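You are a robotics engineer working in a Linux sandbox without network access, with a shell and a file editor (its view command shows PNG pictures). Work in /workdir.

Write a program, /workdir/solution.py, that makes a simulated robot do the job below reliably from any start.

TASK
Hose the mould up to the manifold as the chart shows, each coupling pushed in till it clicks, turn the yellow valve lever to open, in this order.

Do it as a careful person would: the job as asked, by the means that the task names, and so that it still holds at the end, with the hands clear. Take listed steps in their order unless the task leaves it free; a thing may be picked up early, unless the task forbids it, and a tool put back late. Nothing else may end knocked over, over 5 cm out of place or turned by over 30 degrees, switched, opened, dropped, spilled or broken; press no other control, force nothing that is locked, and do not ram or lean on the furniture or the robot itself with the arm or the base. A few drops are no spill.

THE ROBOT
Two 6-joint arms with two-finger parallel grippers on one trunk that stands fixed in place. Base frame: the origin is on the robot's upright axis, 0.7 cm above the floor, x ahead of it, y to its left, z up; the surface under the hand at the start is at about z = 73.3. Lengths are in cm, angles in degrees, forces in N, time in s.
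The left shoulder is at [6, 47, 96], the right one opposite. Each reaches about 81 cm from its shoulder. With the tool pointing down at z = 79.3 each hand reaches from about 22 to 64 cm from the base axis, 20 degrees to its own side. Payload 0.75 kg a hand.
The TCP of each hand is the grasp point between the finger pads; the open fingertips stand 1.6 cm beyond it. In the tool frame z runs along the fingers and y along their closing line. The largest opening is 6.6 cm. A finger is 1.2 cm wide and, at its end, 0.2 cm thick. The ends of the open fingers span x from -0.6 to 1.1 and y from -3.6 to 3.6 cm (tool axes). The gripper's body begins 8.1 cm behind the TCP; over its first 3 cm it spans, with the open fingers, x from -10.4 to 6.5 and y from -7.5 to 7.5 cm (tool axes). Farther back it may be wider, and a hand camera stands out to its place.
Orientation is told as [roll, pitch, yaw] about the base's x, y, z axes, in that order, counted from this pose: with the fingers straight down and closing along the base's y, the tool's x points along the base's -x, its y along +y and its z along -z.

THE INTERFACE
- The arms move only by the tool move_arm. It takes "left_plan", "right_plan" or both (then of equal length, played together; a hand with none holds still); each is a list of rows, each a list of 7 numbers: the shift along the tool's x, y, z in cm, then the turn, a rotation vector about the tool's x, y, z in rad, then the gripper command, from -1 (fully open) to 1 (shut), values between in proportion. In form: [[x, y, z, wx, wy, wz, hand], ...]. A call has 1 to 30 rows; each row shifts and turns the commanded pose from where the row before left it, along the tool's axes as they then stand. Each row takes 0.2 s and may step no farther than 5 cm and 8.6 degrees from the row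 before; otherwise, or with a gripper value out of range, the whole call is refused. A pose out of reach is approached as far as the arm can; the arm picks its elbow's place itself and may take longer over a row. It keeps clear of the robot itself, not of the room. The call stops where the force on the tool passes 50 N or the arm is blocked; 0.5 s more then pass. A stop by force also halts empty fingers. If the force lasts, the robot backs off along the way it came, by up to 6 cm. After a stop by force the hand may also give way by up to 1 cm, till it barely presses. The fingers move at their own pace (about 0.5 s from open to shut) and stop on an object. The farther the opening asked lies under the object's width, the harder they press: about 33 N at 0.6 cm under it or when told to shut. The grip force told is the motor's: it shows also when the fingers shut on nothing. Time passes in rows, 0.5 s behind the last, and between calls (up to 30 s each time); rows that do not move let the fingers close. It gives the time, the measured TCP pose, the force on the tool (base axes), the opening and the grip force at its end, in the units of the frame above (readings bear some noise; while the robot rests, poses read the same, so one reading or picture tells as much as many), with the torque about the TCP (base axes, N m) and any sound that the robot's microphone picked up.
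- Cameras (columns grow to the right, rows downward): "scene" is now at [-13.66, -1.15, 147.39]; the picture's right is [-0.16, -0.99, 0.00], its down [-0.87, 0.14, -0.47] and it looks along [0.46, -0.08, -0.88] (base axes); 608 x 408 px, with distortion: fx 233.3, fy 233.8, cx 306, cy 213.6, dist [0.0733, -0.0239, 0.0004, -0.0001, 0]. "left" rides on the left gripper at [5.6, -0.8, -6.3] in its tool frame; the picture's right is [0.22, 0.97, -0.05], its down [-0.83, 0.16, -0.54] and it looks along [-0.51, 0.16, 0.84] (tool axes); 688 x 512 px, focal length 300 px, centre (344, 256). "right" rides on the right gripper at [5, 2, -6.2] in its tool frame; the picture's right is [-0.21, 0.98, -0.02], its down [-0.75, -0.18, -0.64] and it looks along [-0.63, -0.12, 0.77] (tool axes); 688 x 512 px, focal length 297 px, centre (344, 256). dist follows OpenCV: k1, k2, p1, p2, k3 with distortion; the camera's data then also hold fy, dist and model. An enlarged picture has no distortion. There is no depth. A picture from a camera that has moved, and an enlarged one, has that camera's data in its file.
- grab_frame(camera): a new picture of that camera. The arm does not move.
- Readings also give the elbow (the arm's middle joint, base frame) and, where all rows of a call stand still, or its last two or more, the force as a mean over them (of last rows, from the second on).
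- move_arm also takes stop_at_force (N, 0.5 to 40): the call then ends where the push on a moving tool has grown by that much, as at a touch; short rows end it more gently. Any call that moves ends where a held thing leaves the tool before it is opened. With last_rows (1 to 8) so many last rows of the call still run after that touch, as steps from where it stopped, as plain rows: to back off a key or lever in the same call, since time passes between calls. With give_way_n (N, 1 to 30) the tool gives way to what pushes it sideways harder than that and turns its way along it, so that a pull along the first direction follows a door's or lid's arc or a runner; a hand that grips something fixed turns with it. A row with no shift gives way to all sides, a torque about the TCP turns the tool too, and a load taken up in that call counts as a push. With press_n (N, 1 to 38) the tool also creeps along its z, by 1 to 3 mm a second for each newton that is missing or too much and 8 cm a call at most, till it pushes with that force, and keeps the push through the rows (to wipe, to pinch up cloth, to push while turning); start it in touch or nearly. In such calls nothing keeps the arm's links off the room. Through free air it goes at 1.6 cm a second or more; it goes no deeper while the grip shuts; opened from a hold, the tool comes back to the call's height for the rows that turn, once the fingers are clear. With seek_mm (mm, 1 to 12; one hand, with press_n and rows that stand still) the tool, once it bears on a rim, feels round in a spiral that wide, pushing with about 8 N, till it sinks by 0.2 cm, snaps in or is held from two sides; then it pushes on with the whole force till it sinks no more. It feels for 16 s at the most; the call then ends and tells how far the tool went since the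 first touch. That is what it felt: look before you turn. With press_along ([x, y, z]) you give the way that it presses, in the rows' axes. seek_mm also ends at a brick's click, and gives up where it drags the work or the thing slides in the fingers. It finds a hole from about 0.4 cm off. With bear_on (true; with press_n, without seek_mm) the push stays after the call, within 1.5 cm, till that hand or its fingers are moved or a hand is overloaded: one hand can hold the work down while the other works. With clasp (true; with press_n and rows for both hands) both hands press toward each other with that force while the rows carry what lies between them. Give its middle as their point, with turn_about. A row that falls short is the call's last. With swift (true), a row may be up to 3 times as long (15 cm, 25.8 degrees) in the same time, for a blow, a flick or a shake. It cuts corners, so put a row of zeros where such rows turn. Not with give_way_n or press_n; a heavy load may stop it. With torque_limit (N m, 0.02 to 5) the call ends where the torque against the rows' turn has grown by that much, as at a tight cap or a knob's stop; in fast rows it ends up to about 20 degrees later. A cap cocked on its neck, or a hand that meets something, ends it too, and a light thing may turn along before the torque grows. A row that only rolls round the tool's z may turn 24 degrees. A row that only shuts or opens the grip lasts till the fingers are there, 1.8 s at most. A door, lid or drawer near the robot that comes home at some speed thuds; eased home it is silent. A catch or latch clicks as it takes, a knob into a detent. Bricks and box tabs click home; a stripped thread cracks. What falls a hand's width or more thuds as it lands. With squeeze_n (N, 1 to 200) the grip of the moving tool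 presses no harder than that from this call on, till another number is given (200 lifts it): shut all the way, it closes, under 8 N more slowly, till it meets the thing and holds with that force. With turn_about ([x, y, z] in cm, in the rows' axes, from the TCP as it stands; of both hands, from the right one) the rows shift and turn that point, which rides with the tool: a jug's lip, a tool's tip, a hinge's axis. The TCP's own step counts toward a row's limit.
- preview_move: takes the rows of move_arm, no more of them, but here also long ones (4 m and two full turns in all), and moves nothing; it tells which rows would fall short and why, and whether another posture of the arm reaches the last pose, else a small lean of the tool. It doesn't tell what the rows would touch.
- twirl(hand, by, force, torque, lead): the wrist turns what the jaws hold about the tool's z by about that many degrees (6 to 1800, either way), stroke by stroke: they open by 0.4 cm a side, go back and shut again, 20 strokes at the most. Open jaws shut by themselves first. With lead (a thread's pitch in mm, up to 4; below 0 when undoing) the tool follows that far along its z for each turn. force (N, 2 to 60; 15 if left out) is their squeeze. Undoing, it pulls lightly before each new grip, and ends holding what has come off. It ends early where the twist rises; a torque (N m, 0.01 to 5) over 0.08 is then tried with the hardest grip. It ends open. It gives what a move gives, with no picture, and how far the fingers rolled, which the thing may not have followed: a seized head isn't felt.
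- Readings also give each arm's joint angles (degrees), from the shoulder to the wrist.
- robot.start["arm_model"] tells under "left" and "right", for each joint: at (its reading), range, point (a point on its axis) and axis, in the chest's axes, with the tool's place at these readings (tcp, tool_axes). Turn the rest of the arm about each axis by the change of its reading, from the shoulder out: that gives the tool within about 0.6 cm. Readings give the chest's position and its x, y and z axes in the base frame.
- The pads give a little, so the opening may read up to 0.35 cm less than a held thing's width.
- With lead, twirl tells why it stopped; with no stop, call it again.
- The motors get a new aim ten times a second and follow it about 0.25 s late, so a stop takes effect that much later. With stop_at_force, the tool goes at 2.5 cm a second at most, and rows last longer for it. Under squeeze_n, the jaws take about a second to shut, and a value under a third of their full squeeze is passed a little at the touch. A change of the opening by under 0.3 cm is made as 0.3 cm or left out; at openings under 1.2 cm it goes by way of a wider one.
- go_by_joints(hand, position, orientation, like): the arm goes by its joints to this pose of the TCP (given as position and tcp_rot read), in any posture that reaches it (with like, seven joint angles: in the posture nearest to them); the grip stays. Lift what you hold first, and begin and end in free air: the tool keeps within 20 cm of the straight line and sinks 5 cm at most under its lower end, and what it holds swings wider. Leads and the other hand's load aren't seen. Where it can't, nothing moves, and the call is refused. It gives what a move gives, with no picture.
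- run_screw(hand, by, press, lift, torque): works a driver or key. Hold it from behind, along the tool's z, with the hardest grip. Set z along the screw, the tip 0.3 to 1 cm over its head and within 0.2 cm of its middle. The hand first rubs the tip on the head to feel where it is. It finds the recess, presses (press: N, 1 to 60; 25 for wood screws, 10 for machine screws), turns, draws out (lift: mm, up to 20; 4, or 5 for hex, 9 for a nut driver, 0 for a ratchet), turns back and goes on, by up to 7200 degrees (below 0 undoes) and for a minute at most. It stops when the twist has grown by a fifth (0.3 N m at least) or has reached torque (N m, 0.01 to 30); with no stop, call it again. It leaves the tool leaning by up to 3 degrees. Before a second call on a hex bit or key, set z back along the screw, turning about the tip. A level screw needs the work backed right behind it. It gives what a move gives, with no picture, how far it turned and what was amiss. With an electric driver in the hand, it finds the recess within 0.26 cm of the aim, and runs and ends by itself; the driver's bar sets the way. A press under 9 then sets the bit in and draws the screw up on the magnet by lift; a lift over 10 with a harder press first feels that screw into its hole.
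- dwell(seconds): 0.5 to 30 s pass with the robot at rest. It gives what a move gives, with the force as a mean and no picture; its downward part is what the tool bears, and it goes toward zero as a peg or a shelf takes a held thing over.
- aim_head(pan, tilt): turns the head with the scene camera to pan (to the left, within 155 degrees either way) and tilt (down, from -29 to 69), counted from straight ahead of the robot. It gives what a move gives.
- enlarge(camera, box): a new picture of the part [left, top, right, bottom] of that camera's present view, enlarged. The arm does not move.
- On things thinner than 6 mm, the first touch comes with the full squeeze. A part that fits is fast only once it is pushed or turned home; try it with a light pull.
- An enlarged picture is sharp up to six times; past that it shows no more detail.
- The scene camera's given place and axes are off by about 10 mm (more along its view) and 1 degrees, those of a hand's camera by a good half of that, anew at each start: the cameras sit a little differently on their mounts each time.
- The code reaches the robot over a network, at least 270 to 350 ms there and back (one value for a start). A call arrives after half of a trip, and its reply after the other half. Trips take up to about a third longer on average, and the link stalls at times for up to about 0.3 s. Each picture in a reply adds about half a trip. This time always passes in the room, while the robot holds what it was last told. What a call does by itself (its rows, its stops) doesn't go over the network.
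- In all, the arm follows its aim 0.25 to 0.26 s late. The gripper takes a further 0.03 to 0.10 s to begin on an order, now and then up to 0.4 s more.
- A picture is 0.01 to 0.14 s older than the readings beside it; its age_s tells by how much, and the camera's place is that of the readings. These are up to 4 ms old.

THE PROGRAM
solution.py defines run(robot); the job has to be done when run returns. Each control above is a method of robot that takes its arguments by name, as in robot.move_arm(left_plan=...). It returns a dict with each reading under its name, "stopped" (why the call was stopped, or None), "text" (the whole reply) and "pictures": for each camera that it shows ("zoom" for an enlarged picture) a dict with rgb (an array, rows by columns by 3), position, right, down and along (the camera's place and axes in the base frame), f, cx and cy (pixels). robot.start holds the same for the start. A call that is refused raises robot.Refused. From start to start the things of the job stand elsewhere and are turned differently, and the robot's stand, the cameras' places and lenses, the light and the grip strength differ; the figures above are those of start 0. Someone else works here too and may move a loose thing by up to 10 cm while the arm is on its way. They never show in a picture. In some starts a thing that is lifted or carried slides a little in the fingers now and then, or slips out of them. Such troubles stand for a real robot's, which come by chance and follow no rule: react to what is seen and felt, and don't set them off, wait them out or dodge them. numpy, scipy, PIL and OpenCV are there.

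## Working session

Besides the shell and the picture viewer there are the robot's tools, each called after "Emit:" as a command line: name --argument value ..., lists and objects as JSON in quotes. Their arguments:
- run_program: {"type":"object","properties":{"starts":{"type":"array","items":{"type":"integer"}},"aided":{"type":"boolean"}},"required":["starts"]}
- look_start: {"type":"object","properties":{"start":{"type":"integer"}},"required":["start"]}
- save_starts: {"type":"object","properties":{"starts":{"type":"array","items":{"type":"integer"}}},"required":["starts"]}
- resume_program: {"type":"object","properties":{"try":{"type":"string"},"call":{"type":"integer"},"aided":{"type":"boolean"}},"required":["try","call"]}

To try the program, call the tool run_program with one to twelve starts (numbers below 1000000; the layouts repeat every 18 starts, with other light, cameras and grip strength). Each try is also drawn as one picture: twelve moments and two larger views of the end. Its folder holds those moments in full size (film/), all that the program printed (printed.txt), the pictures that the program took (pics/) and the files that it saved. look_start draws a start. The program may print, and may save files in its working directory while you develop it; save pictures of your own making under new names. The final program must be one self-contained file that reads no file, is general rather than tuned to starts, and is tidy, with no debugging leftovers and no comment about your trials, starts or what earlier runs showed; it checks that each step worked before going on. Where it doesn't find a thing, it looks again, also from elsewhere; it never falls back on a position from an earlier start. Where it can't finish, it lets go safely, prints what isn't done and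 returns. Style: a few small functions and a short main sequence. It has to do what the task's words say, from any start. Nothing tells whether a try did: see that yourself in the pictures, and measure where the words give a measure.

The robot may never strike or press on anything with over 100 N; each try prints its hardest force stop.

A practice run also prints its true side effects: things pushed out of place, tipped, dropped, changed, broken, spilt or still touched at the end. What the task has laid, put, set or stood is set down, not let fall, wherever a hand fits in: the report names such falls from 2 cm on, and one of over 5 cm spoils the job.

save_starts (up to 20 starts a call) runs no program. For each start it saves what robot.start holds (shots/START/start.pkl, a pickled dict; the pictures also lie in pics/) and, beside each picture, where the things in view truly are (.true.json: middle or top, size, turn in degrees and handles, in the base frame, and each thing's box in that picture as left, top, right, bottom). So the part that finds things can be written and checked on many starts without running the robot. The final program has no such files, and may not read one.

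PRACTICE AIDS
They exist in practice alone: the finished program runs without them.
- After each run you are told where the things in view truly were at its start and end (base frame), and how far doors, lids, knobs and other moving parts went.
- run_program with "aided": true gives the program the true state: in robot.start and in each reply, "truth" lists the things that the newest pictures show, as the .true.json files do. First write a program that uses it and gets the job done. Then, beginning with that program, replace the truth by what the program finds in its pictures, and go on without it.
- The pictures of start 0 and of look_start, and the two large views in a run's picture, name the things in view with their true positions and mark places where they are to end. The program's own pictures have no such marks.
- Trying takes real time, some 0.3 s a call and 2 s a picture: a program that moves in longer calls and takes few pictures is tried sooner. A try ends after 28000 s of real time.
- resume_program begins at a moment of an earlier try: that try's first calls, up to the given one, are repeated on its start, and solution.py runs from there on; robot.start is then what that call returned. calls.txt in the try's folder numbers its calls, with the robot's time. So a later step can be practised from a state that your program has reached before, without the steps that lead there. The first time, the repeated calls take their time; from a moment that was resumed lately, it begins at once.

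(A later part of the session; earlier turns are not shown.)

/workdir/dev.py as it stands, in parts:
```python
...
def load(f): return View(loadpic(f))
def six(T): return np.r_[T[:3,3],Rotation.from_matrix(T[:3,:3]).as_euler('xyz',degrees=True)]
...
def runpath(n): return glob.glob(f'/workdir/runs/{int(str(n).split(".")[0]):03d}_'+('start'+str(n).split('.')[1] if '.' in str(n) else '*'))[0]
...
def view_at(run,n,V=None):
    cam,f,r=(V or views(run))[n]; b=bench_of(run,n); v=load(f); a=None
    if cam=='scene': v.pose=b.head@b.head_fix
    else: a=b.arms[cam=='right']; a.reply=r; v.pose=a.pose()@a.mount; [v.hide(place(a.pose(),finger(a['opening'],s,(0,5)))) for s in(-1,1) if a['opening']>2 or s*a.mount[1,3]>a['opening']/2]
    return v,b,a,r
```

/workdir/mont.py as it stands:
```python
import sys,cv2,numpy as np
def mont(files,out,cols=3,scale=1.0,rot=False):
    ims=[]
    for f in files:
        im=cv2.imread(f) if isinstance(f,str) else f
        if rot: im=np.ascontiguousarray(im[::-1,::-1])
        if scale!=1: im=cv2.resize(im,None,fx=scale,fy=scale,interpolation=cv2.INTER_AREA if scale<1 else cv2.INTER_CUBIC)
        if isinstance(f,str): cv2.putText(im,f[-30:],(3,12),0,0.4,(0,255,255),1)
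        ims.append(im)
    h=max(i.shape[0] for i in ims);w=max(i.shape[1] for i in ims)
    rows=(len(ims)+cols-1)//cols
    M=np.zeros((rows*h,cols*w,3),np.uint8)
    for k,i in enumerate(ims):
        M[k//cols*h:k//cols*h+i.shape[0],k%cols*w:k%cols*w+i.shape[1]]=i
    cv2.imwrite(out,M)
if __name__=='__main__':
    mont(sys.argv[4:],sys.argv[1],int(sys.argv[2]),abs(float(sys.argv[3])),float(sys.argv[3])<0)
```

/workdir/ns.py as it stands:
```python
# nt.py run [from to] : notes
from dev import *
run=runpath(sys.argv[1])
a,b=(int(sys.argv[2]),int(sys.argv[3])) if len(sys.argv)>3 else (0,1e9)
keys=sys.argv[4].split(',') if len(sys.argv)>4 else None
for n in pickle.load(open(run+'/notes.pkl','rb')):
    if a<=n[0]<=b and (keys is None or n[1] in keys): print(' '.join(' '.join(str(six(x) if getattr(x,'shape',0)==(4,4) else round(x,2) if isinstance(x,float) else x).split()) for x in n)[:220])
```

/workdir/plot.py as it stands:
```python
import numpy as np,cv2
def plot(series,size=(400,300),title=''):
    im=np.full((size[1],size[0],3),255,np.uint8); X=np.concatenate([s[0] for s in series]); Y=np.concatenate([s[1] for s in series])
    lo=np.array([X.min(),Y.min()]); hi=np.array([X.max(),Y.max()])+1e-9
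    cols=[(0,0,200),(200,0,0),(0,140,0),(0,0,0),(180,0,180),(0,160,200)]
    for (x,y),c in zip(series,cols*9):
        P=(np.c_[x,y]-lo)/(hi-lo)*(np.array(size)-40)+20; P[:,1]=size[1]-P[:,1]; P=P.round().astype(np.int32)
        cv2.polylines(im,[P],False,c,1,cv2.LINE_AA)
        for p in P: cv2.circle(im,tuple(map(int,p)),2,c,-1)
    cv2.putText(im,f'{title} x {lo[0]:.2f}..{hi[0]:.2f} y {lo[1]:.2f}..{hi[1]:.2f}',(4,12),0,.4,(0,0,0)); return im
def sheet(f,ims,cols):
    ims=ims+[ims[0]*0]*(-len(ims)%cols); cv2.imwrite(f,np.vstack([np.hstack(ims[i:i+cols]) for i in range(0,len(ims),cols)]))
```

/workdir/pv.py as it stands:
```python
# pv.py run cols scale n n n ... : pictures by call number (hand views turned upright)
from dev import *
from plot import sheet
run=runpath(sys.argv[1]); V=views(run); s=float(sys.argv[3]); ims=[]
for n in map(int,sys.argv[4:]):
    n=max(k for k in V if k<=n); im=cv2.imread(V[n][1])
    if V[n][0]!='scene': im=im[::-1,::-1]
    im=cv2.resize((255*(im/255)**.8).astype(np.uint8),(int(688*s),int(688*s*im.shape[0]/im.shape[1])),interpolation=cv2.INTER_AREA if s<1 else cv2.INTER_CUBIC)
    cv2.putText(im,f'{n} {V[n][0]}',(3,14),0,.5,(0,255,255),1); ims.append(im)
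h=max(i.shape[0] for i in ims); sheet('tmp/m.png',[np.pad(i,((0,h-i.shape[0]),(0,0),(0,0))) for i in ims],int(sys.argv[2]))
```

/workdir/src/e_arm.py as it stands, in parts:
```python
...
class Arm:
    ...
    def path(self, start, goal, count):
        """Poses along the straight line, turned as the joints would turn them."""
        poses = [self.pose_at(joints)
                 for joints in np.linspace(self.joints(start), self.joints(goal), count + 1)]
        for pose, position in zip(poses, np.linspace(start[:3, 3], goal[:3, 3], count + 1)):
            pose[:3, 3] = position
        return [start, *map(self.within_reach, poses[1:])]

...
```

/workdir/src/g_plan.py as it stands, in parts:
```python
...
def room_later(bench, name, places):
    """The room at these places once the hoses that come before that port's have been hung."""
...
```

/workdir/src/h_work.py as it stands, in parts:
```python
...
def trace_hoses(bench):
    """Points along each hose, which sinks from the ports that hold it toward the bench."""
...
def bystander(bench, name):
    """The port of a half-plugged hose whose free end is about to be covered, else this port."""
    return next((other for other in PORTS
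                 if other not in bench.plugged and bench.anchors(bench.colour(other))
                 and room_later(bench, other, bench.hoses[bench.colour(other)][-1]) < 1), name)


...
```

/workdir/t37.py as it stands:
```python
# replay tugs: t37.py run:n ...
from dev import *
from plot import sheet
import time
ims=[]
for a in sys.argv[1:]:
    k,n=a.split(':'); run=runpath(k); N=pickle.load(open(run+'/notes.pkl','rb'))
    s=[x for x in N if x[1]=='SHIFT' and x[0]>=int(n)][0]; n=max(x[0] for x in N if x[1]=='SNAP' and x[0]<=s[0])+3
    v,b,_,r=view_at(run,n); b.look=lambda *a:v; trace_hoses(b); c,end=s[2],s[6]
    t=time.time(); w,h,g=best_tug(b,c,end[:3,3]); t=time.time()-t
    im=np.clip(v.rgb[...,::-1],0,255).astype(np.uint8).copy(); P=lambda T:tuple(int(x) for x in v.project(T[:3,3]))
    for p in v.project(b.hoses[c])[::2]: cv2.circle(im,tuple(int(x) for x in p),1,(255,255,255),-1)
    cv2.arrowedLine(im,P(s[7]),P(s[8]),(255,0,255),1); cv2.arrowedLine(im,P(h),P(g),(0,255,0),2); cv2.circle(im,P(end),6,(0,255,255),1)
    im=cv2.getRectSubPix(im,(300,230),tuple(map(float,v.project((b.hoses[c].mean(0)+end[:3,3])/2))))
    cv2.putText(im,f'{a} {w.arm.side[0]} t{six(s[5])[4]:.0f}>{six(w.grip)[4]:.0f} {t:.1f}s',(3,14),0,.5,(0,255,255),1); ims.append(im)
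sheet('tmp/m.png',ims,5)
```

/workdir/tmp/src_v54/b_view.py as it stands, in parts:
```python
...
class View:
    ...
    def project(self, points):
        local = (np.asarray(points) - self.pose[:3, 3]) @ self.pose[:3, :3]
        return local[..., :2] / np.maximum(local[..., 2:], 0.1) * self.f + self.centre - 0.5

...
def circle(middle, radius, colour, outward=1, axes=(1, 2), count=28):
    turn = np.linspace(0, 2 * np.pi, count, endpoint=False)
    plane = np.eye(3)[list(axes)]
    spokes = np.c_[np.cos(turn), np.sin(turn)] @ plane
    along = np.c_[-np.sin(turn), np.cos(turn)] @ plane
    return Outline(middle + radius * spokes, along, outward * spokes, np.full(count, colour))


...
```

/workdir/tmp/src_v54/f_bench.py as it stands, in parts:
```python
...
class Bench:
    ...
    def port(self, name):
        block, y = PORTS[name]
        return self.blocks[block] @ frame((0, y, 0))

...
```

Emit:
run_program --starts '[180,181,183,184,185,187,189,192,193,194,196,197]' --aided true

```text
start 180: the program ran to its end; ended at 871 s after 477 calls; force stops 0; side effects: none; picture: runs/056_start180/film.png
truly, at the start (base frame, cm): black hose middle [27.0, 6.3, 73.8]; black coupling middle [27.6, 19.1, 74.2], turned -31.0 degrees; black coupling middle [40.2, 7.9, 74.2], turned -59.0 degrees; red hose middle [38.6, -10.9, 73.8]; red coupling middle [49.0, -1.0, 74.2], turned -100.0 degrees; red coupling middle [51.0, -21.9, 74.2], turned -91.0 degrees; blue hose middle [31.9, -35.3, 73.8]; blue coupling middle [41.1, -28.0, 74.2], turned -96.0 degrees; blue coupling middle [43.8, -43.9, 74.2], turned -103.0 degrees; yellow valve lever middle [54.1, 10.2, 83.3], turned to 0.0 degrees (shut 0.0, open 90.0)
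truly, at the end (base frame, cm): black hose middle [45.7, -22.6, 77.1]; black coupling middle [53.8, -15.8, 78.9], turned -66.0 degrees; black coupling middle [56.1, -21.0, 78.8], turned -65.0 degrees; red hose middle [48.6, -8.6, 79.4]; red coupling middle [49.5, 11.6, 78.9], turned -82.0 degrees; red coupling middle [58.4, -26.0, 78.9], turned -68.0 degrees; blue hose middle [40.8, -4.7, 77.6]; blue coupling middle [51.5, -10.7, 78.9], turned 114.0 degrees; blue coupling middle [50.2, 5.3, 78.9], turned 95.0 degrees; yellow valve lever middle [59.0, 6.1, 83.3], turned to 90.0 degrees (shut 0.0, open 90.0)
truly, parts that move: yellow valve lever turns from 0 (shut) to 90 (open) degrees: 0 at the start, 0 to 90 on the way, 90 at the end
Port FLOW: the coupling did not click in port FLOW.

start 181: the program ran to its end; ended at 845 s after 458 calls; force stops 0; side effects: none; picture: runs/056_start181/film.png
truly, at the start (base frame, cm): black hose middle [37.2, 20.6, 73.8]; black coupling middle [48.3, 25.5, 74.1], turned -87.0 degrees; black coupling middle [46.9, 16.0, 74.1], turned -84.0 degrees; red hose middle [32.3, -0.3, 73.7]; red coupling middle [44.7, 10.3, 74.1], turned -101.0 degrees; red coupling middle [39.9, -17.9, 74.1], turned -126.0 degrees; blue hose middle [35.5, -17.0, 74.0]; blue coupling middle [43.2, -23.7, 74.1], turned -178.0 degrees; blue coupling middle [33.7, -30.8, 74.1], turned -164.0 degrees; yellow valve lever middle [55.3, 10.6, 83.2], turned to 0.0 degrees (shut 0.0, open 90.0); steel mould middle [60.8, -14.6, 78.5], turned -90.0 degrees
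truly, at the end (base frame, cm): black hose middle [41.8, -14.6, 76.9]; black coupling middle [52.0, -11.8, 78.8], turned -90.0 degrees; black coupling middle [52.0, -17.5, 78.8], turned -89.0 degrees; red hose middle [43.5, -5.5, 78.3]; red coupling middle [51.0, 12.4, 78.8], turned -87.0 degrees; red coupling middle [52.1, -23.0, 78.8], turned -90.0 degrees; blue hose middle [40.9, -0.5, 76.8]; blue coupling middle [51.1, 6.0, 78.8], turned -88.0 degrees; blue coupling middle [51.9, -6.2, 78.8], turned -89.0 degrees; yellow valve lever middle [60.0, 6.3, 83.2], turned to 90.0 degrees (shut 0.0, open 90.0)
truly, parts that move: yellow valve lever turns from 0 (shut) to 90 (open) degrees: 0 at the start, 0 to 90 on the way, 90 at the end
Port FLOW: the coupling did not click in port FLOW.

start 183: the program ran to its end; ended at 806 s after 439 calls; force stops 0; side effects: none; picture: runs/056_start183/film.png
truly, at the start (base frame, cm): black hose middle [28.6, 33.7, 73.7]; black coupling middle [36.6, 26.3, 74.1], turned -154.0 degrees; black coupling middle [31.8, 23.7, 74.1], turned -141.0 degrees; red hose middle [25.5, -1.5, 73.7]; red coupling middle [33.8, 7.4, 74.1], turned -104.0 degrees; red coupling middle [38.5, -4.8, 74.1], turned -49.0 degrees; blue hose middle [26.9, -23.3, 73.7]; blue coupling middle [35.8, -23.3, 74.1], turned -129.0 degrees; blue coupling middle [38.3, -28.6, 74.1], turned -95.0 degrees; yellow valve lever middle [51.6, 15.5, 83.2], turned to 0.0 degrees (shut 0.0, open 90.0); steel mould middle [57.0, -9.2, 78.5], turned -79.0 degrees
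truly, at the end (base frame, cm): black hose middle [38.5, -13.4, 76.6]; black coupling middle [47.7, -8.2, 78.8], turned -80.0 degrees; black coupling middle [48.9, -13.8, 78.8], turned -78.0 degrees; red hose middle [42.1, -1.0, 79.0]; red coupling middle [47.5, 17.8, 78.8], turned -94.0 degrees; red coupling middle [50.0, -19.2, 78.8], turned -79.0 degrees; blue hose middle [36.5, 4.2, 76.8]; blue coupling middle [46.8, 11.5, 78.8], turned -96.0 degrees; blue coupling middle [46.7, -2.7, 78.8], turned -78.0 degrees; yellow valve lever middle [55.6, 10.5, 83.2], turned to 90.0 degrees (shut 0.0, open 90.0)
truly, parts that move: yellow valve lever turns from 0 (shut) to 90 (open) degrees: 0 at the start, 0 to 90 on the way, 90 at the end

start 184: the program ran to its end; ended at 821 s after 448 calls; force stops 0; side effects: none; picture: runs/056_start184/film.png
truly, at the start (base frame, cm): black hose middle [31.3, 11.2, 74.6]; black coupling middle [42.6, 17.0, 74.9], turned -88.0 degrees; black coupling middle [40.1, 2.1, 74.9], turned -110.0 degrees; red hose middle [30.7, -18.4, 74.5]; red coupling middle [41.3, -5.1, 74.9], turned -72.0 degrees; red coupling middle [42.2, -25.7, 74.9], turned -67.0 degrees; blue hose middle [27.8, -25.3, 74.8]; blue coupling middle [40.3, -20.1, 74.9], turned -97.0 degrees; blue coupling middle [35.9, -35.5, 74.9], turned -109.0 degrees; yellow valve lever middle [52.6, 3.2, 84.0], turned to 0.0 degrees (shut 0.0, open 90.0); steel mould middle [56.8, -22.1, 79.3], turned -77.0 degrees
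truly, at the end (base frame, cm): black hose middle [38.3, -26.6, 77.9]; black coupling middle [47.5, -21.4, 79.6], turned -78.0 degrees; black coupling middle [48.9, -26.9, 79.6], turned -76.0 degrees; red hose middle [42.4, -14.8, 80.3]; red coupling middle [48.2, 4.8, 79.6], turned 96.0 degrees; red coupling middle [50.2, -32.2, 79.6], turned -78.0 degrees; blue hose middle [37.2, -10.1, 79.3]; blue coupling middle [46.3, -15.9, 79.5], turned 106.0 degrees; blue coupling middle [48.6, -1.6, 79.6], turned -84.0 degrees; yellow valve lever middle [57.4, -0.9, 84.0], turned to 90.0 degrees (shut 0.0, open 90.0); red tape gun middle [35.1, 76.1, 76.9], turned 9.0 degrees
truly, parts that move: yellow valve lever turns from 0 (shut) to 90 (open) degrees: 0 at the start, 0 to 90 on the way, 90 at the end
Port 1: the blue coupling was not gripped.
Port 1: the blue coupling was not gripped.
Port 1: the blue coupling was not gripped.

start 185: the program ran to its end; ended at 656 s after 365 calls; force stops 0; side effects: none; picture: runs/056_start185/film.png
truly, at the start (base frame, cm): black hose middle [31.5, 29.1, 74.6]; black coupling middle [43.7, 31.3, 74.9], turned -109.0 degrees; black coupling middle [37.5, 18.0, 74.9], turned -124.0 degrees; red hose middle [26.5, -10.9, 74.5]; red coupling middle [34.6, 4.1, 74.9], turned -67.0 degrees; red coupling middle [40.1, -19.9, 74.9], turned -81.0 degrees; blue hose middle [33.4, -27.2, 75.0]; blue coupling middle [43.9, -26.3, 75.0], turned -124.0 degrees; blue coupling middle [43.2, -34.4, 74.9], turned -96.0 degrees; yellow valve lever middle [46.5, 6.8, 84.0], turned to 0.0 degrees (shut 0.0, open 90.0)
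truly, at the end (base frame, cm): black hose middle [46.7, -22.3, 77.7]; black coupling middle [53.5, -14.2, 79.6], turned -56.0 degrees; black coupling middle [56.7, -18.8, 79.6], turned -55.0 degrees; red hose middle [45.1, -9.6, 80.0]; red coupling middle [42.1, 8.6, 79.6], turned -87.0 degrees; red coupling middle [59.8, -23.3, 79.7], turned -57.0 degrees; blue hose middle [37.2, -7.9, 77.3]; blue coupling middle [50.3, -9.6, 79.6], turned 125.0 degrees; blue coupling middle [42.1, 2.3, 79.6], turned -88.0 degrees; yellow valve lever middle [51.0, 2.4, 84.0], turned to 90.0 degrees (shut 0.0, open 90.0); red tape gun middle [33.8, 80.7, 76.9], turned 5.0 degrees
truly, parts that move: yellow valve lever turns from 0 (shut) to 90 (open) degrees: 0 at the start, 0 to 90 on the way, 90 at the end

start 187: the program ran to its end; ended at 601 s after 338 calls; force stops 0; side effects: none; picture: runs/056_start187/film.png
truly, at the start (base frame, cm): black hose middle [46.7, 13.4, 74.1]; black coupling middle [57.3, 16.5, 74.4], turned -103.0 degrees; black coupling middle [56.7, 7.2, 74.4], turned -97.0 degrees; red hose middle [27.1, -22.9, 74.0]; red coupling middle [32.0, -7.8, 74.4], turned -62.0 degrees; red coupling middle [42.3, -27.3, 74.4], turned -62.0 degrees; blue hose middle [25.0, -36.5, 74.2]; blue coupling middle [27.0, -23.3, 74.5], turned -43.0 degrees; blue coupling middle [39.1, -36.0, 74.4], turned -59.0 degrees; yellow valve lever middle [51.7, 0.0, 83.5], turned to 0.0 degrees (shut 0.0, open 90.0); steel mould middle [64.6, -20.8, 78.8], turned -52.0 degrees
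truly, at the end (base frame, cm): black hose middle [49.5, -32.5, 77.9]; black coupling middle [59.4, -28.4, 79.1], turned 128.0 degrees; black coupling middle [56.0, -24.0, 79.1], turned 128.0 degrees; red hose middle [50.1, -17.5, 79.7]; red coupling middle [47.4, 1.8, 79.2], turned -86.0 degrees; red coupling middle [62.8, -32.8, 79.1], turned -54.0 degrees; blue hose middle [40.6, -15.4, 77.4]; blue coupling middle [47.4, -4.6, 79.1], turned -87.0 degrees; blue coupling middle [52.5, -19.6, 79.1], turned -52.0 degrees; yellow valve lever middle [56.3, -4.3, 83.5], turned to 90.0 degrees (shut 0.0, open 90.0); red tape gun middle [37.7, 73.6, 76.4], turned 6.0 degrees
truly, parts that move: yellow valve lever turns from 0 (shut) to 90 (open) degrees: 0 at the start, 0 to 90 on the way, 90 at the end

start 189: the program ran to its end; ended at 632 s after 351 calls; force stops 0; side effects: none; picture: runs/056_start189/film.png
truly, at the start (base frame, cm): black hose middle [37.6, 15.9, 75.5]; black coupling middle [47.1, 19.7, 75.5], turned -96.0 degrees; black coupling middle [48.9, 12.1, 75.5], turned -88.0 degrees; red hose middle [27.2, 3.4, 75.1]; red coupling middle [43.3, 8.9, 75.5], turned -107.0 degrees; red coupling middle [31.0, -12.4, 75.5], turned -122.0 degrees; blue hose middle [34.0, -24.1, 75.1]; blue coupling middle [48.2, -21.5, 75.5], turned -113.0 degrees; blue coupling middle [35.9, -39.1, 75.5], turned -146.0 degrees; yellow valve lever middle [55.1, 0.8, 84.5], turned to 0.0 degrees (shut 0.0, open 90.0); steel mould middle [64.5, -23.1, 79.9], turned -80.0 degrees
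truly, at the end (base frame, cm): black hose middle [45.8, -26.4, 78.2]; black coupling middle [55.3, -21.9, 80.2], turned -80.0 degrees; black coupling middle [56.2, -27.5, 80.1], turned -79.0 degrees; red hose middle [47.2, -15.4, 80.3]; red coupling middle [51.0, 3.2, 80.2], turned -95.0 degrees; red coupling middle [57.3, -32.9, 80.2], turned -81.0 degrees; blue hose middle [42.2, -11.3, 78.0]; blue coupling middle [54.4, -16.4, 80.1], turned 101.0 degrees; blue coupling middle [50.3, -3.2, 80.2], turned -95.0 degrees; yellow valve lever middle [59.0, -4.1, 84.5], turned to 89.7 degrees (shut 0.0, open 90.0)
truly, parts that move: yellow valve lever turns from 0 (shut) to 90 (open) degrees: 0 at the start, 0 to 89.7 on the way, 89.7 at the end

start 192: the program ran to its end; ended at 746 s after 409 calls; force stops 0; side effects: none; picture: runs/056_start192/film.png
truly, at the start (base frame, cm): black hose middle [42.0, 17.7, 75.4]; black coupling middle [50.3, 19.9, 75.8], turned -109.0 degrees; black coupling middle [53.5, 17.6, 75.8], turned -69.0 degrees; red hose middle [27.2, -9.7, 75.4]; red coupling middle [39.0, 3.1, 75.8], turned -80.0 degrees; red coupling middle [37.6, -22.5, 75.8], turned -98.0 degrees; blue hose middle [31.4, -22.9, 75.7]; blue coupling middle [41.4, -16.0, 75.8], turned -89.0 degrees; blue coupling middle [42.6, -26.4, 75.8], turned -73.0 degrees; yellow valve lever middle [54.0, 3.2, 84.8], turned to 0.0 degrees (shut 0.0, open 90.0); steel mould middle [56.9, -23.5, 80.2], turned -115.0 degrees
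truly, at the end (base frame, cm): black hose middle [39.5, -15.7, 78.6]; black coupling middle [50.1, -17.3, 80.4], turned -116.0 degrees; black coupling middle [47.7, -22.4, 80.4], turned -114.0 degrees; red hose middle [38.3, -8.7, 79.7]; red coupling middle [50.0, 5.6, 80.4], turned -95.0 degrees; red coupling middle [45.3, -27.4, 80.4], turned -115.0 degrees; blue hose middle [41.3, -5.5, 79.3]; blue coupling middle [52.4, -12.2, 80.4], turned 70.0 degrees; blue coupling middle [49.2, -0.8, 80.5], turned -96.0 degrees; yellow valve lever middle [57.9, -1.8, 84.8], turned to 89.9 degrees (shut 0.0, open 90.0)
truly, parts that move: yellow valve lever turns from 0 (shut) to 90 (open) degrees: 0 at the start, 0 to 89.9 on the way, 89.9 at the end

start 193: the program ran to its end; ended at 922 s after 509 calls; force stops 0; side effects: none; picture: runs/056_start193/film.png
truly, at the start (base frame, cm): black hose middle [30.4, 10.6, 74.3]; black coupling middle [40.0, 17.4, 74.7], turned -78.0 degrees; black coupling middle [41.3, 7.5, 74.7], turned -80.0 degrees; red hose middle [25.6, -14.2, 74.3]; red coupling middle [37.5, -6.9, 74.7], turned -113.0 degrees; red coupling middle [35.9, -26.6, 74.7], turned -98.0 degrees; blue hose middle [25.2, -39.4, 74.3]; blue coupling middle [38.6, -36.4, 74.7], turned -101.0 degrees; blue coupling middle [32.8, -46.2, 74.7], turned -88.0 degrees; yellow valve lever middle [50.2, -0.1, 83.7], turned to 0.0 degrees (shut 0.0, open 90.0); steel mould middle [51.8, -23.7, 79.1], turned -63.0 degrees
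truly, at the end (base frame, cm): black hose middle [40.6, -35.5, 81.5]; black coupling middle [42.7, -25.3, 79.4], turned -61.0 degrees; black coupling middle [45.2, -30.2, 79.4], turned -62.0 degrees; red hose middle [40.5, -17.8, 79.8]; red coupling middle [46.0, 1.9, 79.3], turned -89.0 degrees; red coupling middle [47.7, -35.1, 79.4], turned -66.0 degrees; blue hose middle [33.1, -13.1, 79.3]; blue coupling middle [40.1, -20.2, 79.3], turned 116.0 degrees; blue coupling middle [45.8, -4.5, 79.4], turned -89.0 degrees; yellow valve lever middle [54.6, -4.6, 83.7], turned to 90.0 degrees (shut 0.0, open 90.0); red tape gun middle [39.5, 74.1, 76.7], turned 4.0 degrees
truly, parts that move: yellow valve lever turns from 0 (shut) to 90 (open) degrees: 0 at the start, 0 to 90 on the way, 90 at the end

start 194: the program ran to its end; ended at 1318 s after 718 calls; force stops 0; side effects: none; picture: runs/056_start194/film.png
truly, at the start (base frame, cm): black hose middle [24.5, 27.2, 74.4]; black coupling middle [37.0, 24.9, 74.7], turned -121.0 degrees; black coupling middle [28.0, 16.4, 74.7], turned -130.0 degrees; red hose middle [29.8, 0.3, 74.3]; red coupling middle [38.9, 15.4, 74.7], turned -61.0 degrees; red coupling middle [41.5, -6.0, 74.7], turned -57.0 degrees; blue hose middle [28.1, -35.2, 74.4]; blue coupling middle [38.8, -34.7, 74.7], turned -129.0 degrees; blue coupling middle [36.7, -44.7, 74.7], turned -109.0 degrees; yellow valve lever middle [49.3, 8.0, 83.8], turned to 0.0 degrees (shut 0.0, open 90.0); steel mould middle [55.0, -17.0, 79.1], turned -103.0 degrees
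truly, at the end (base frame, cm): black hose middle [36.4, -13.4, 77.4]; black coupling middle [47.0, -12.3, 79.4], turned -104.0 degrees; black coupling middle [45.7, -17.7, 79.4], turned -105.0 degrees; red hose middle [35.7, -5.7, 78.3]; red coupling middle [45.1, 10.1, 79.4], turned -91.0 degrees; red coupling middle [44.5, -23.2, 79.4], turned -104.0 degrees; blue hose middle [36.2, -1.7, 76.9]; blue coupling middle [44.9, 3.7, 79.4], turned -92.0 degrees; blue coupling middle [48.2, -6.9, 79.4], turned -102.0 degrees; yellow valve lever middle [49.3, 8.0, 83.8], turned to 0.0 degrees (shut 0.0, open 90.0)
truly, parts that move: yellow valve lever turns from 0 (shut) to 90 (open) degrees: 0 at the start, 0 to 0 on the way, 0 at the end
Port 3: the coupling did not click in port 3.
Port 3: the coupling did not click in port 3.
Port 3: the coupling did not click in port 3.
Port 3: the coupling did not click in port 3.
Port 3: the coupling did not click in port 3.
Port 3: the coupling did not click in port 3.
Port 3: the coupling did not click in port 3.
Port 3: the coupling did not click in port 3.
Port 3: the coupling did not click in port 3.
Port 3: the coupling did not click in port 3.
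Port 3: the coupling did not click in port 3.
Port 3: the coupling did not click in port 3.
Port 3: the coupling did not click in port 3.
Port 3: the coupling did not click in port 3.
the valve has to stay shut while a port is empty

start 196: the program ran to its end; ended at 781 s after 416 calls; force stops 1, the hardest at 50 N; side effects: none; picture: runs/056_start196/film.png
truly, at the start (base frame, cm): black hose middle [27.8, 9.9, 75.0]; black coupling middle [38.1, 16.3, 75.3], turned -79.0 degrees; black coupling middle [37.9, 7.2, 75.3], turned -74.0 degrees; red hose middle [31.1, -14.2, 74.9]; red coupling middle [39.3, -0.7, 75.3], turned -75.0 degrees; red coupling middle [44.9, -21.9, 75.3], turned -75.0 degrees; blue hose middle [31.3, -39.3, 75.0]; blue coupling middle [36.0, -27.6, 75.3], turned -53.0 degrees; blue coupling middle [40.8, -35.3, 75.3], turned -25.0 degrees; yellow valve lever middle [49.9, 4.7, 84.4], turned to 0.0 degrees (shut 0.0, open 90.0); steel mould middle [58.3, -20.1, 79.7], turned -105.0 degrees
truly, at the end (base frame, cm): black hose middle [39.7, -15.2, 79.2]; black coupling middle [50.5, -15.0, 80.0], turned -106.0 degrees; black coupling middle [49.0, -20.5, 80.1], turned -104.0 degrees; red hose middle [37.0, -9.3, 78.5]; red coupling middle [45.5, 6.2, 80.0], turned -85.0 degrees; red coupling middle [47.6, -25.8, 80.0], turned -105.0 degrees; blue hose middle [38.8, -6.2, 77.5]; blue coupling middle [46.0, -0.1, 80.0], turned -85.0 degrees; blue coupling middle [51.9, -9.6, 80.0], turned -103.0 degrees; yellow valve lever middle [54.8, 0.6, 84.4], turned to 90.0 degrees (shut 0.0, open 90.0); red tape gun middle [31.5, 77.3, 77.3], turned 10.0 degrees
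truly, parts that move: yellow valve lever turns from 0 (shut) to 90 (open) degrees: 0 at the start, 0 to 90 on the way, 90 at the end

start 197: the program ran to its end; ended at 905 s after 498 calls; force stops 0; side effects: none; picture: runs/056_start197/film.png
truly, at the start (base frame, cm): black hose middle [24.7, 20.9, 75.0]; black coupling middle [36.3, 21.1, 75.3], turned -108.0 degrees; black coupling middle [33.1, 17.6, 75.3], turned -78.0 degrees; red hose middle [34.1, -14.0, 74.9]; red coupling middle [39.4, 2.6, 75.3], turned -54.0 degrees; red coupling middle [47.8, -19.2, 75.3], turned -54.0 degrees; blue hose middle [33.1, -40.1, 75.0]; blue coupling middle [41.1, -32.3, 75.3], turned -76.0 degrees; blue coupling middle [44.3, -38.5, 75.3], turned -51.0 degrees; yellow valve lever middle [50.5, 8.9, 84.4], turned to 0.0 degrees (shut 0.0, open 90.0); steel mould middle [61.3, -13.2, 79.7], turned -118.0 degrees
truly, at the end (base frame, cm): black hose middle [44.6, -4.4, 77.4]; black coupling middle [54.7, -6.5, 80.0], turned -118.0 degrees; black coupling middle [52.1, -11.5, 80.0], turned -117.0 degrees; red hose middle [37.8, -1.2, 77.7]; red coupling middle [46.4, 11.2, 80.0], turned -95.0 degrees; red coupling middle [49.6, -16.5, 80.0], turned -118.0 degrees; blue hose middle [42.0, 0.6, 78.0]; blue coupling middle [45.7, 4.9, 80.0], turned -95.0 degrees; blue coupling middle [57.2, -1.6, 80.0], turned -115.0 degrees; yellow valve lever middle [54.5, 4.0, 84.4], turned to 90.0 degrees (shut 0.0, open 90.0)
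truly, parts that move: yellow valve lever turns from 0 (shut) to 90 (open) degrees: 0 at the start, 0 to 90 on the way, 90 at the end
Port 1: the coupling did not click in port 1.
Port 1: the coupling did not click in port 1.
```

```bash
cd /workdir && python su.py 056 | sed 's/@[0-9]* [1-4RETFLO]* [lr][01].[0-9] t[0-9]* F[1-3][0-9] |/./g' | cut -c1-700
```

```text
056_start180 @43 shift black r t28 | . . @131 shift red l t28 | . @182 shift blue r t16 | @205 FLO l0.7 t10 runs7/2 F32 FAIL d not click in port FLOW | . @288 TUG blue r t16 op0.63 | . @340 TUG red r t22 op0.65 | @354 TUG red r t4 op0.63 | . @406 lever [90, 68, -1]
056_start181 @47 shift black l t28 | . @103 shift black l t28 op1.74 | . . @194 shift blue r t22 | @215 FLO l0.3 t4 F28 FAIL d not click in port FLOW | @254 FLO l0.6 t22 runs9/4 F20 | . @341 TUG red r t22 op0.62 | . @394 lever [89, 0]
056_start183 @47 shift black l t4 | . @100 shift black l t22 | . . @186 shift red r t4 | @206 shift blue r t28 | @226 FLO l1.0 t16 runs8/3 F24 | @273 TUG blue r t4 op0.63 | @287 TUG blue l t16 op0.58 | @301 1 r0.9 t16 dn3 [0.1 0.1 0.4] F20 | . @374 lever [88, -1]
056_start184 . . @118 TUG red r t10 op0.86 | . . @204 TUG blue r t22 op0.47 | @218 1 r1.0 t16 op1.95 FAIL coupling was not gripped | @235 1 r1.0 t16 op2.07 FAIL coupling was not gripped | @252 TUG blue l t22 op0.66 | @266 1 r1.0 t16 op1.99 FAIL coupling was not gripped | . @317 TUG red r t10 op0.62 | @331 TUG red r t28 op0.62 | @345 TUG red r t-2 op0.59 | . @396 lever [89, -1]
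056_start185 @45 shift black l t22 | . . . . @211 TUG blue r t4 op0.67 | . @259 TUG red r t16 op0.6 | . @309 lever [90, -1]
056_start187 @39 shift black l t28 | . . . @165 shift red r t22 | @185 FLO r1.0 t16 dn3 [0. 0. 0.5] op1.75 F20 | . . @300 lever [88, -1]
056_start189 @39 shift black l t28 | . . . . @198 TUG blue r t22 op0.59 | . . @283 lever [87, 0]
056_start192 @47 shift black l t28 | . @102 shift black l t28 dn3 [ 0.2 -0. 0.2] | . . . @227 TUG blue l t22 op0.0 | @241 TUG blue r t4 op0.57 | @255 1 r1.0 t16 dn3 [-0.1 0. 0.4] F32 | @295 TUG red r t-2 op0.62 | @309 4 r1.0 t16 runs11/4 F20 | @365 lever [89, 0]
056_start193 @41 shift black l t28 | . . . . @211 TUG red r t-2 op0.0 | @225 TUG blue r t-2 op0.17 | @239 shift red r t22 | . @293 TUG red r t4 op0.6 | @307 TUG red r t-2 op0.6 | @321 TUG red r t4 op0.59 | @335 TUG red r t-2 op0.59 | @350 TUG red r t10 op0.6 | @364 TUG red r t-2 op0.6 | @378 TUG red r t10 op0.6 | @395 TUG red r t-2 op0.59 | . @453 lever [90, -1]
056_start194 @47 shift black l t10 | . @101 shift black l t22 | . . . . @267 TUG red l t22 op0.55 | @281 TUG red r t22 op0.57 | @298 TUG red r t-2 op0.6 | @330 TUG red r t28 op0.62 LOST2 | @345 ? F36 LOST3 FAIL did not click in port 3 | @369 ? F8 FAIL did not click in port 3 | @386 ? F8 FAIL did not click in port 3 | @403 ? F8 FAIL did not click in port 3 | @420 ? F20 FAIL did not click in port 3 | @440 ? F8 FAIL did not click in port 3 | @457 TUG black r t22 op0.44 | @474 TUG black r t28 op0.42 | . . @563 ? F24 FAIL did not click in port 3 | @584 ? F8 FAIL did not click in port 3 | @601 ? F20 FAIL did not click in port 3 | @621 ? F8 FAIL did not click in port 3 | @638 ? F8 FAIL did not clic
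056_start196 . . @114 TUG red r t-2 op0.58 | . . . @230 TUG red r t22 op0.59 STOP | @247 TUG red r t22 op0.63 | @264 TUG red r t-2 op0.65 | . @313 lever [90, 2, -1]
056_start197 @47 shift black l t28 | . @102 shift black l t28 dn3 [-0. -0.1 0.4] | @127 shift black r t28 | @147 shift black r t28 | @167 TUG black r t22 op0.59 | . @215 TUG red r t-2 op0.63 | @229 shift red r t28 | . . @319 1 r1.0 t16 F72 STOP FAIL did not click in port 1 | @367 ? F20 FAIL did not click in port 1 | @387 ? F36 | . @446 lever [87, -1]
```

```bash
cd /workdir && rm -f tmp/m.png; python pv.py 056.194 4 0.62 271 285 302 334 347 371 461 565; python ns.py 056.194 330 390 in,LOST,heard,opening,push | grep -v -e RETURN -e FLOW -e 'in 4' | cut -c1-120; python ns.py 056.194 390 720 in,heard | grep -e 'in 3' -e heard | cut -c1-30 | tr '\n' ' '
```

```text
332 in 1 0.62 [ 1.31 -0.01 -0. 0. 0.06 1.24]
332 in 2 0.15 [ 1.42 -0.23 0. 0. -0. -1.28]
332 LOST 2
332 in 3 0.65 [ 0.92 0.04 -0.01 -0. 0.11 -1.64]
339 opening 0.62
347 in 1 0.62 [ 1.28 -0.01 -0.01 0. 0.07 1.21]
347 in 2 0.15 [ 1.41 -0.23 0. 0. -0. -1.28]
347 in 3 0.64 [ 0.89 0.03 -0.01 -0. 0.09 -1.18]
347 LOST 3
356 opening 1.66
357 push 8 [ 1.13 0.06 -0.37 0.1 -1.84 -1.59] [-6.6, 2.9, 3.2]
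358 push 12 [ 1.15 0.05 -0.38 0.1 -1.84 -1.49] [-6.5, 7.9, 5.2]
359 push 16 [ 1.17 0.04 -0.41 0. -1.83 -1.32] [-13.0, 5.4, 5.8]
360 push 20 [ 1.39 -0.01 -0.34 -0. -2.13 -1.02] [-17.8, 3.4, 2.2]
361 push 24 [ 1.44 -0.02 -0.34 -0.2 -2.12 -0.47] [-24.1, 0.8, 0.7]
362 push 28 [ 1.56 -0.03 -0.34 -0.2 -2.22 -0.47] [-26.7, -1.4, 1.1]
363 push 32 [ 1.87 0.01 -0.38 0.75 -2.52 -0.79] [-17.6, 7.4, 5.0]
364 push 36 [ 2.14 -0.01 -0.3 -1.34 -2.52 -0.31] [-33.8, -3.9, 1.9]
371 in 1 0.62 [ 1.26 -0. -0.01 0. 0.08 1.14]
371 in 2 0.15 [ 1.42 -0.23 0. 0. -0. -1.29]
371 in 3 0.6 [ 1.43 -0.02 -0. -0. 0.02 -0.47]
380 opening 1.66
381 push 8 [ 0.86 0.07 -1.2 -0.06 26.15 -1.25] [-18.0, -4.2, 3.0]
388 in 1 0.62 [ 1.26 -0.01 -0.01 0. 0.08 1.07]
388 in 2 0.15 [ 1.42 -0.23 0. 0. -0. -1.28]
388 in 3 0.6 [ 1.37 -0.02 -0. -0. 0.04 -1.6 ]
405 in 3 0.58 [ 1.34 0.05 -0.  422 in 3 0.6 [ 1.31 -0.02 -0.  442 in 3 0.6 [ 1.33 -0. -0. -0 459 in 3 0.6 [ 1.3 -0.01 -0. - 476 in 3 0.58 [ 1.32 -0.03 -0. 493 in 3 0.56 [ 1.35 -0.04 -0. 524 heard snap 531 in 3 0.58 [ 1.33 -0.04 -0. 558 heard snap 565 in 3 0.58 [ 1.32 -0.02 -0. 586 in 3 0.62 [ 1.36 -0.01 -0. 603 in 3 0.58 [ 1.35 0.06 -0.  623 in 3 0.56 [ 1.34 0.04 -0.  640 in 3 0.56 [ 1.33 0.06 -0.  657 in 3 0.49 [ 1.32 0.11 -0.  676 in 3 0.56 [ 1.33 0.05 -0.  694 in 3 0.6 [ 1.32 0.06 -0. - 717 in 3 0.62 [ 1.34 -0.03 -0. 
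```

View /workdir/tmp/m.png

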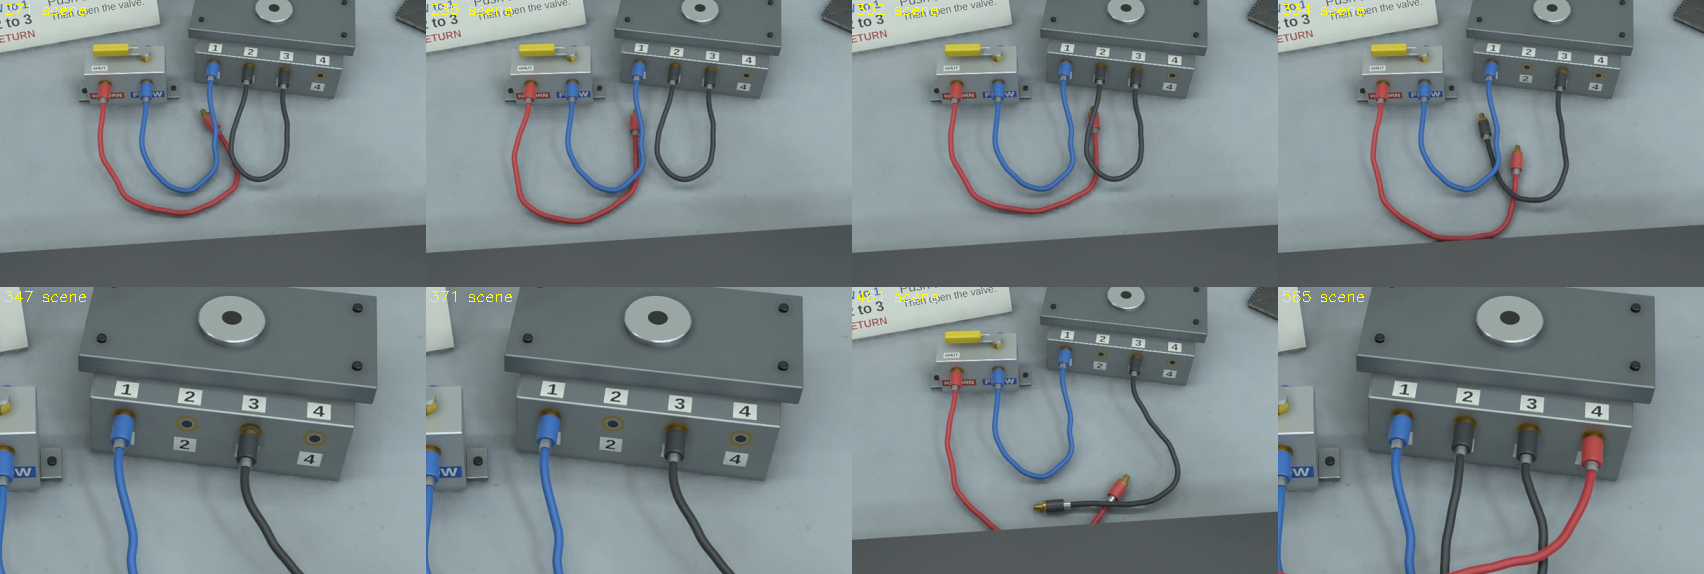

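```bash
cd /workdir; rm -f tmp/m.png; python ns.py 056.194 262 331 SHIFT,heard,opening,STOP,ends,PLAN | cut -c1-230; python t37.py 056.194:267 056.194:281 056.194:298 056.194:330 056.196:230 056.193:211 056.193:225 056.193:293 056.193:307 056.193:321 056.193:335 056.193:350 056.193:364 056.193:378 056.193:395 056.184:204 056.184:252 056.184:317 056.184:331 056.184:345
```

```text
262 heard snap
271 ends red [41.33 -6.68 74.99 -0. 6.37 23.98] ([45.1, 10.1, 79.4], -2.0, 91) ([41.5, -6.0, 74.7], 26.0, 90)
271 PLAN red 4 right 1.0 [-0.4 0. -0.85 0. 16. 0. ] (False, np.True_, False, np.float64(17.012298384006993))
271 SHIFT red TUG left [-0.4 0. -0.85 0. 22. 0. ] [41.33 -6.68 74.99 -0. 6.37 23.98] [ 28.67 6.6 75. 0. 0. -128.86] [ 27.63 12.5 75. 0. 0. -128.86]
275 opening 0.55
288 ends red ([45.1, 10.2, 79.4], -4.0, 91) ([41.3, -5.8, 74.7], -5.0, 90)
288 ends red ([45.1, 10.2, 79.4], -4.0, 91) ([41.3, -5.8, 74.7], -5.0, 90)
288 SHIFT red TUG right [-0.4 0. -0.85 0. 22. 0. ] [42.65 -6.17 74.8 0. 0. 0. ] [38.18 -5.98 75. 0. 0. -1.88] [ 37.14 -11.88 75. 0. 0. -1.88]
292 opening 0.57
305 ends red ([45.1, 10.1, 79.4], -4.0, 91) ([41.4, -10.9, 74.7], -3.0, 90)
320 ends red [ 41.05 -11.44 74.59 -0.17 5.5 -3.51] ([45.1, 10.1, 79.4], -4.0, 91) ([41.4, -10.9, 74.7], -3.0, 90)
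320 PLAN red 4 right 1.0 [-0.4 0. -0.85 0. 16. 0. ] (False, np.True_, False, np.float64(13.170338213361886))
320 SHIFT red TUG right [-0.4 0. -0.85 0. -2. 0. ] [ 41.05 -11.44 74.59 -0.17 5.5 -3.51] [ 37.05 -11.09 75. 0. 0. -6.51] [25.78 -6.98 75. 0. 0. -6.51]
324 opening 0.6
326 heard pop
```

View /workdir/tmp/m.png

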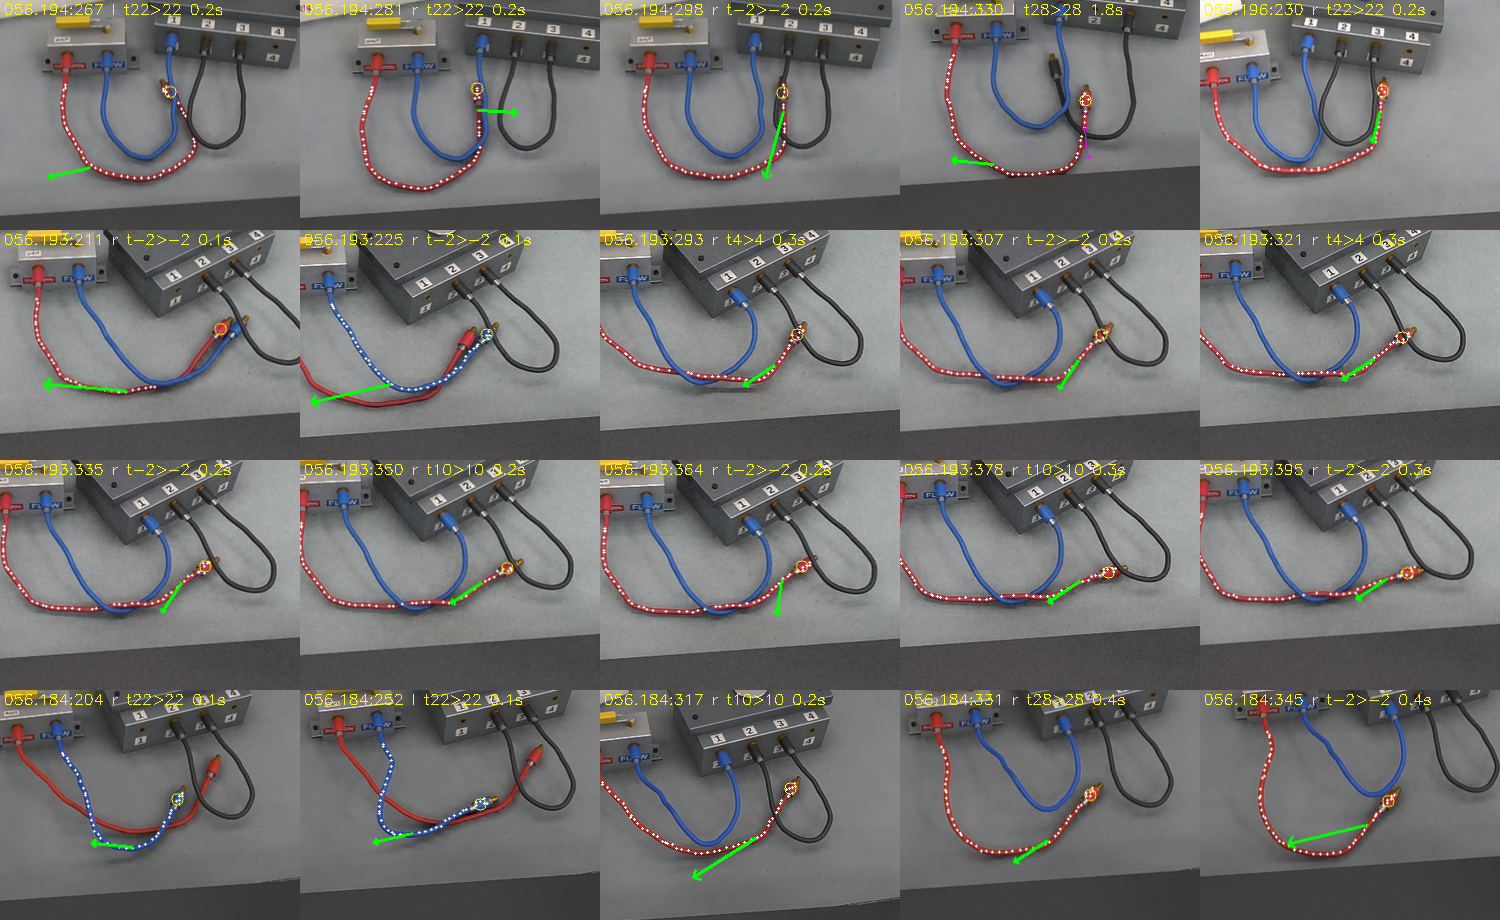

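```bash
cd /workdir && cat > t48.py <<'EOF'
from dev import *
D=[]; U=[]
for run in sorted(glob.glob('runs/0[3-9][0-9]_*')):
    if int(run[5:8])<46 or not os.path.exists(run+'/notes.pkl') or run.endswith('start194'): continue
    N=pickle.load(open(run+'/notes.pkl','rb')); P=set(); first={}; before={}
    for i,n in enumerate(N):
        if n[1]=='SNAP':
            try: P=pickle.load(open(run+f'/state{n[0]}.pkl','rb'))[0]['plugged']
            except Exception: P=set()
        if n[1]=='in' and n[3]>=0.34:
            d=float(n[4][0,3])
            if n[2] in P: D.append((round(d-first.setdefault(n[2],d),2),run[5:],n[0],n[2]))
            else: before.setdefault(n[2],[]).append((d,n[0],round(float(n[3]),2)))
    for k,v in before.items():
        if k in first: print(run[5:],k,round(first[k],2),[(round(d-first[k],2),n,s) for d,n,s in v])
print(len(D),np.percentile([x[0] for x in D],[0,.1,1,5,50,95,99,100])); print(sorted(D)[:6])
EOF
python t48.py | cut -c1-400; rm -f tmp/m.png; python su.py 056.194 | cut -c1-260;  python pv.py 056.194 3 0.7 160 196 236
```

```text
051_start44 3 1.26 [(-0.38, 121, 0.55), (-0.13, 154, 0.42), (-0.13, 177, 0.45), (-0.13, 200, 0.47), (-0.13, 223, 0.42), (-0.12, 246, 0.45), (-0.13, 269, 0.47), (-0.06, 291, 0.45), (-0.16, 350, 0.4), (-0.14, 383, 0.42), (-0.16, 416, 0.42), (-0.17, 449, 0.42), (-0.21, 482, 0.4), (-0.19, 515, 0.4), (-0.16, 548, 0.42), (-0.18, 582, 0.4), (-0.18, 603, 0.42), (-0.18, 636, 0.36), (-0.19, 638, 0.4), (-0.1
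051_start44 4 1.26 [(-0.15, 705, 0.62)]
051_start53 1 1.11 [(-0.09, 317, 0.58), (-0.06, 350, 0.6), (-0.04, 373, 0.6)]
056_start197 1 1.12 [(-0.14, 369, 0.6), (-0.14, 389, 0.6)]
2152 [-0.17 -0.15 -0.11 -0.08 -0.01  0.03  0.07  0.15]
[(-0.17, '051_start54', 492, '2'), (-0.16, '050_start52', 325, '3'), (-0.15, '050_start52', 277, '3'), (-0.15, '050_start52', 291, '3'), (-0.15, '056_start197', 413, '2'), (-0.14, '050_start52', 260, '3')]
056_start194 @47 shift black l t10 | @67 3 r1.0 t16 F24 | @101 shift black l t22 | @123 2 r1.0 t16 F24 | @157 RET l1.0 t16 F24 | @196 FLO r0.7 t16 F28 | @233 1 r1.0 t16 F24 | @267 TUG red l t22 op0.55 | @281 TUG red r t22 op0.57 | @298 TUG red r t-2 op0.6 | @3
```

View /workdir/tmp/m.png

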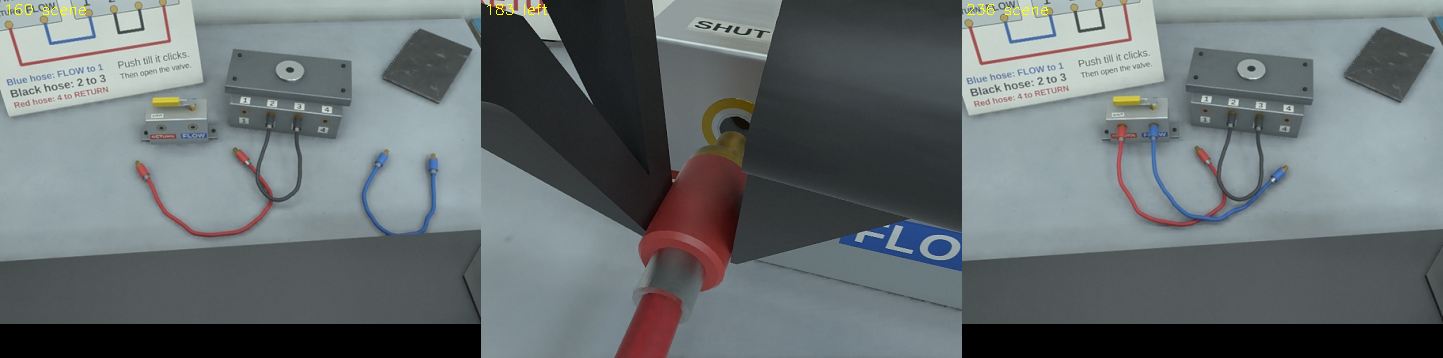

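```bash
cd /workdir && rm -f tmp/m.png; cat > t49.py <<'EOF'
from dev import *
from plot import sheet
ims=[]
for a in sys.argv[1:]:
    k,n=a.split(':'); v,b,_,r=view_at(runpath(k),int(n)+3); b.look=lambda *a:v; trace_hoses(b)
    print(a,b.plugged,{c:(len(p),p[-1]) for c,p in b.hoses.items()},room_later(b,'4',b.hoses['red'][-1]),room_later(b,'4',b.hoses['red'][-12:]),bystander(b,'FLOW'),six(b.port('1')))
    im=np.clip(v.rgb[...,::-1],0,255).astype(np.uint8).copy()
    for c in b.hoses:
        for p in v.project(b.hoses[c])[::2]: cv2.circle(im,tuple(int(x) for x in p),1,(255,255,255),-1)
    ims.append(im)
sheet('tmp/m.png',ims,2)
EOF
python t49.py 056.194:196 056.194:233
```

```text
056.194:196 {'RETURN', '3', '2'} {'blue': (89, array([ 37.28, -45.67,  74.94])), 'black': (228, array([ 41.08, -14.78,  79.83])), 'red': (70, array([31.65, -9.63, 74.94]))} 4.722239437141552 4.722239437141552 FLOW [ 49.6   -7.67  79.79   0.04   0.11 -13.64]
056.194:233 {'RETURN', '3', 'FLOW', '2'} {'blue': (89, array([ 36.52, -21.62,  74.8 ])), 'black': (228, array([ 41.06, -14.79,  79.69])), 'red': (69, array([31.7 , -9.63, 74.8 ]))} 4.704437480195122 4.704437480195122 FLOW [ 49.6   -7.67  79.79   0.04   0.11 -13.64]
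```

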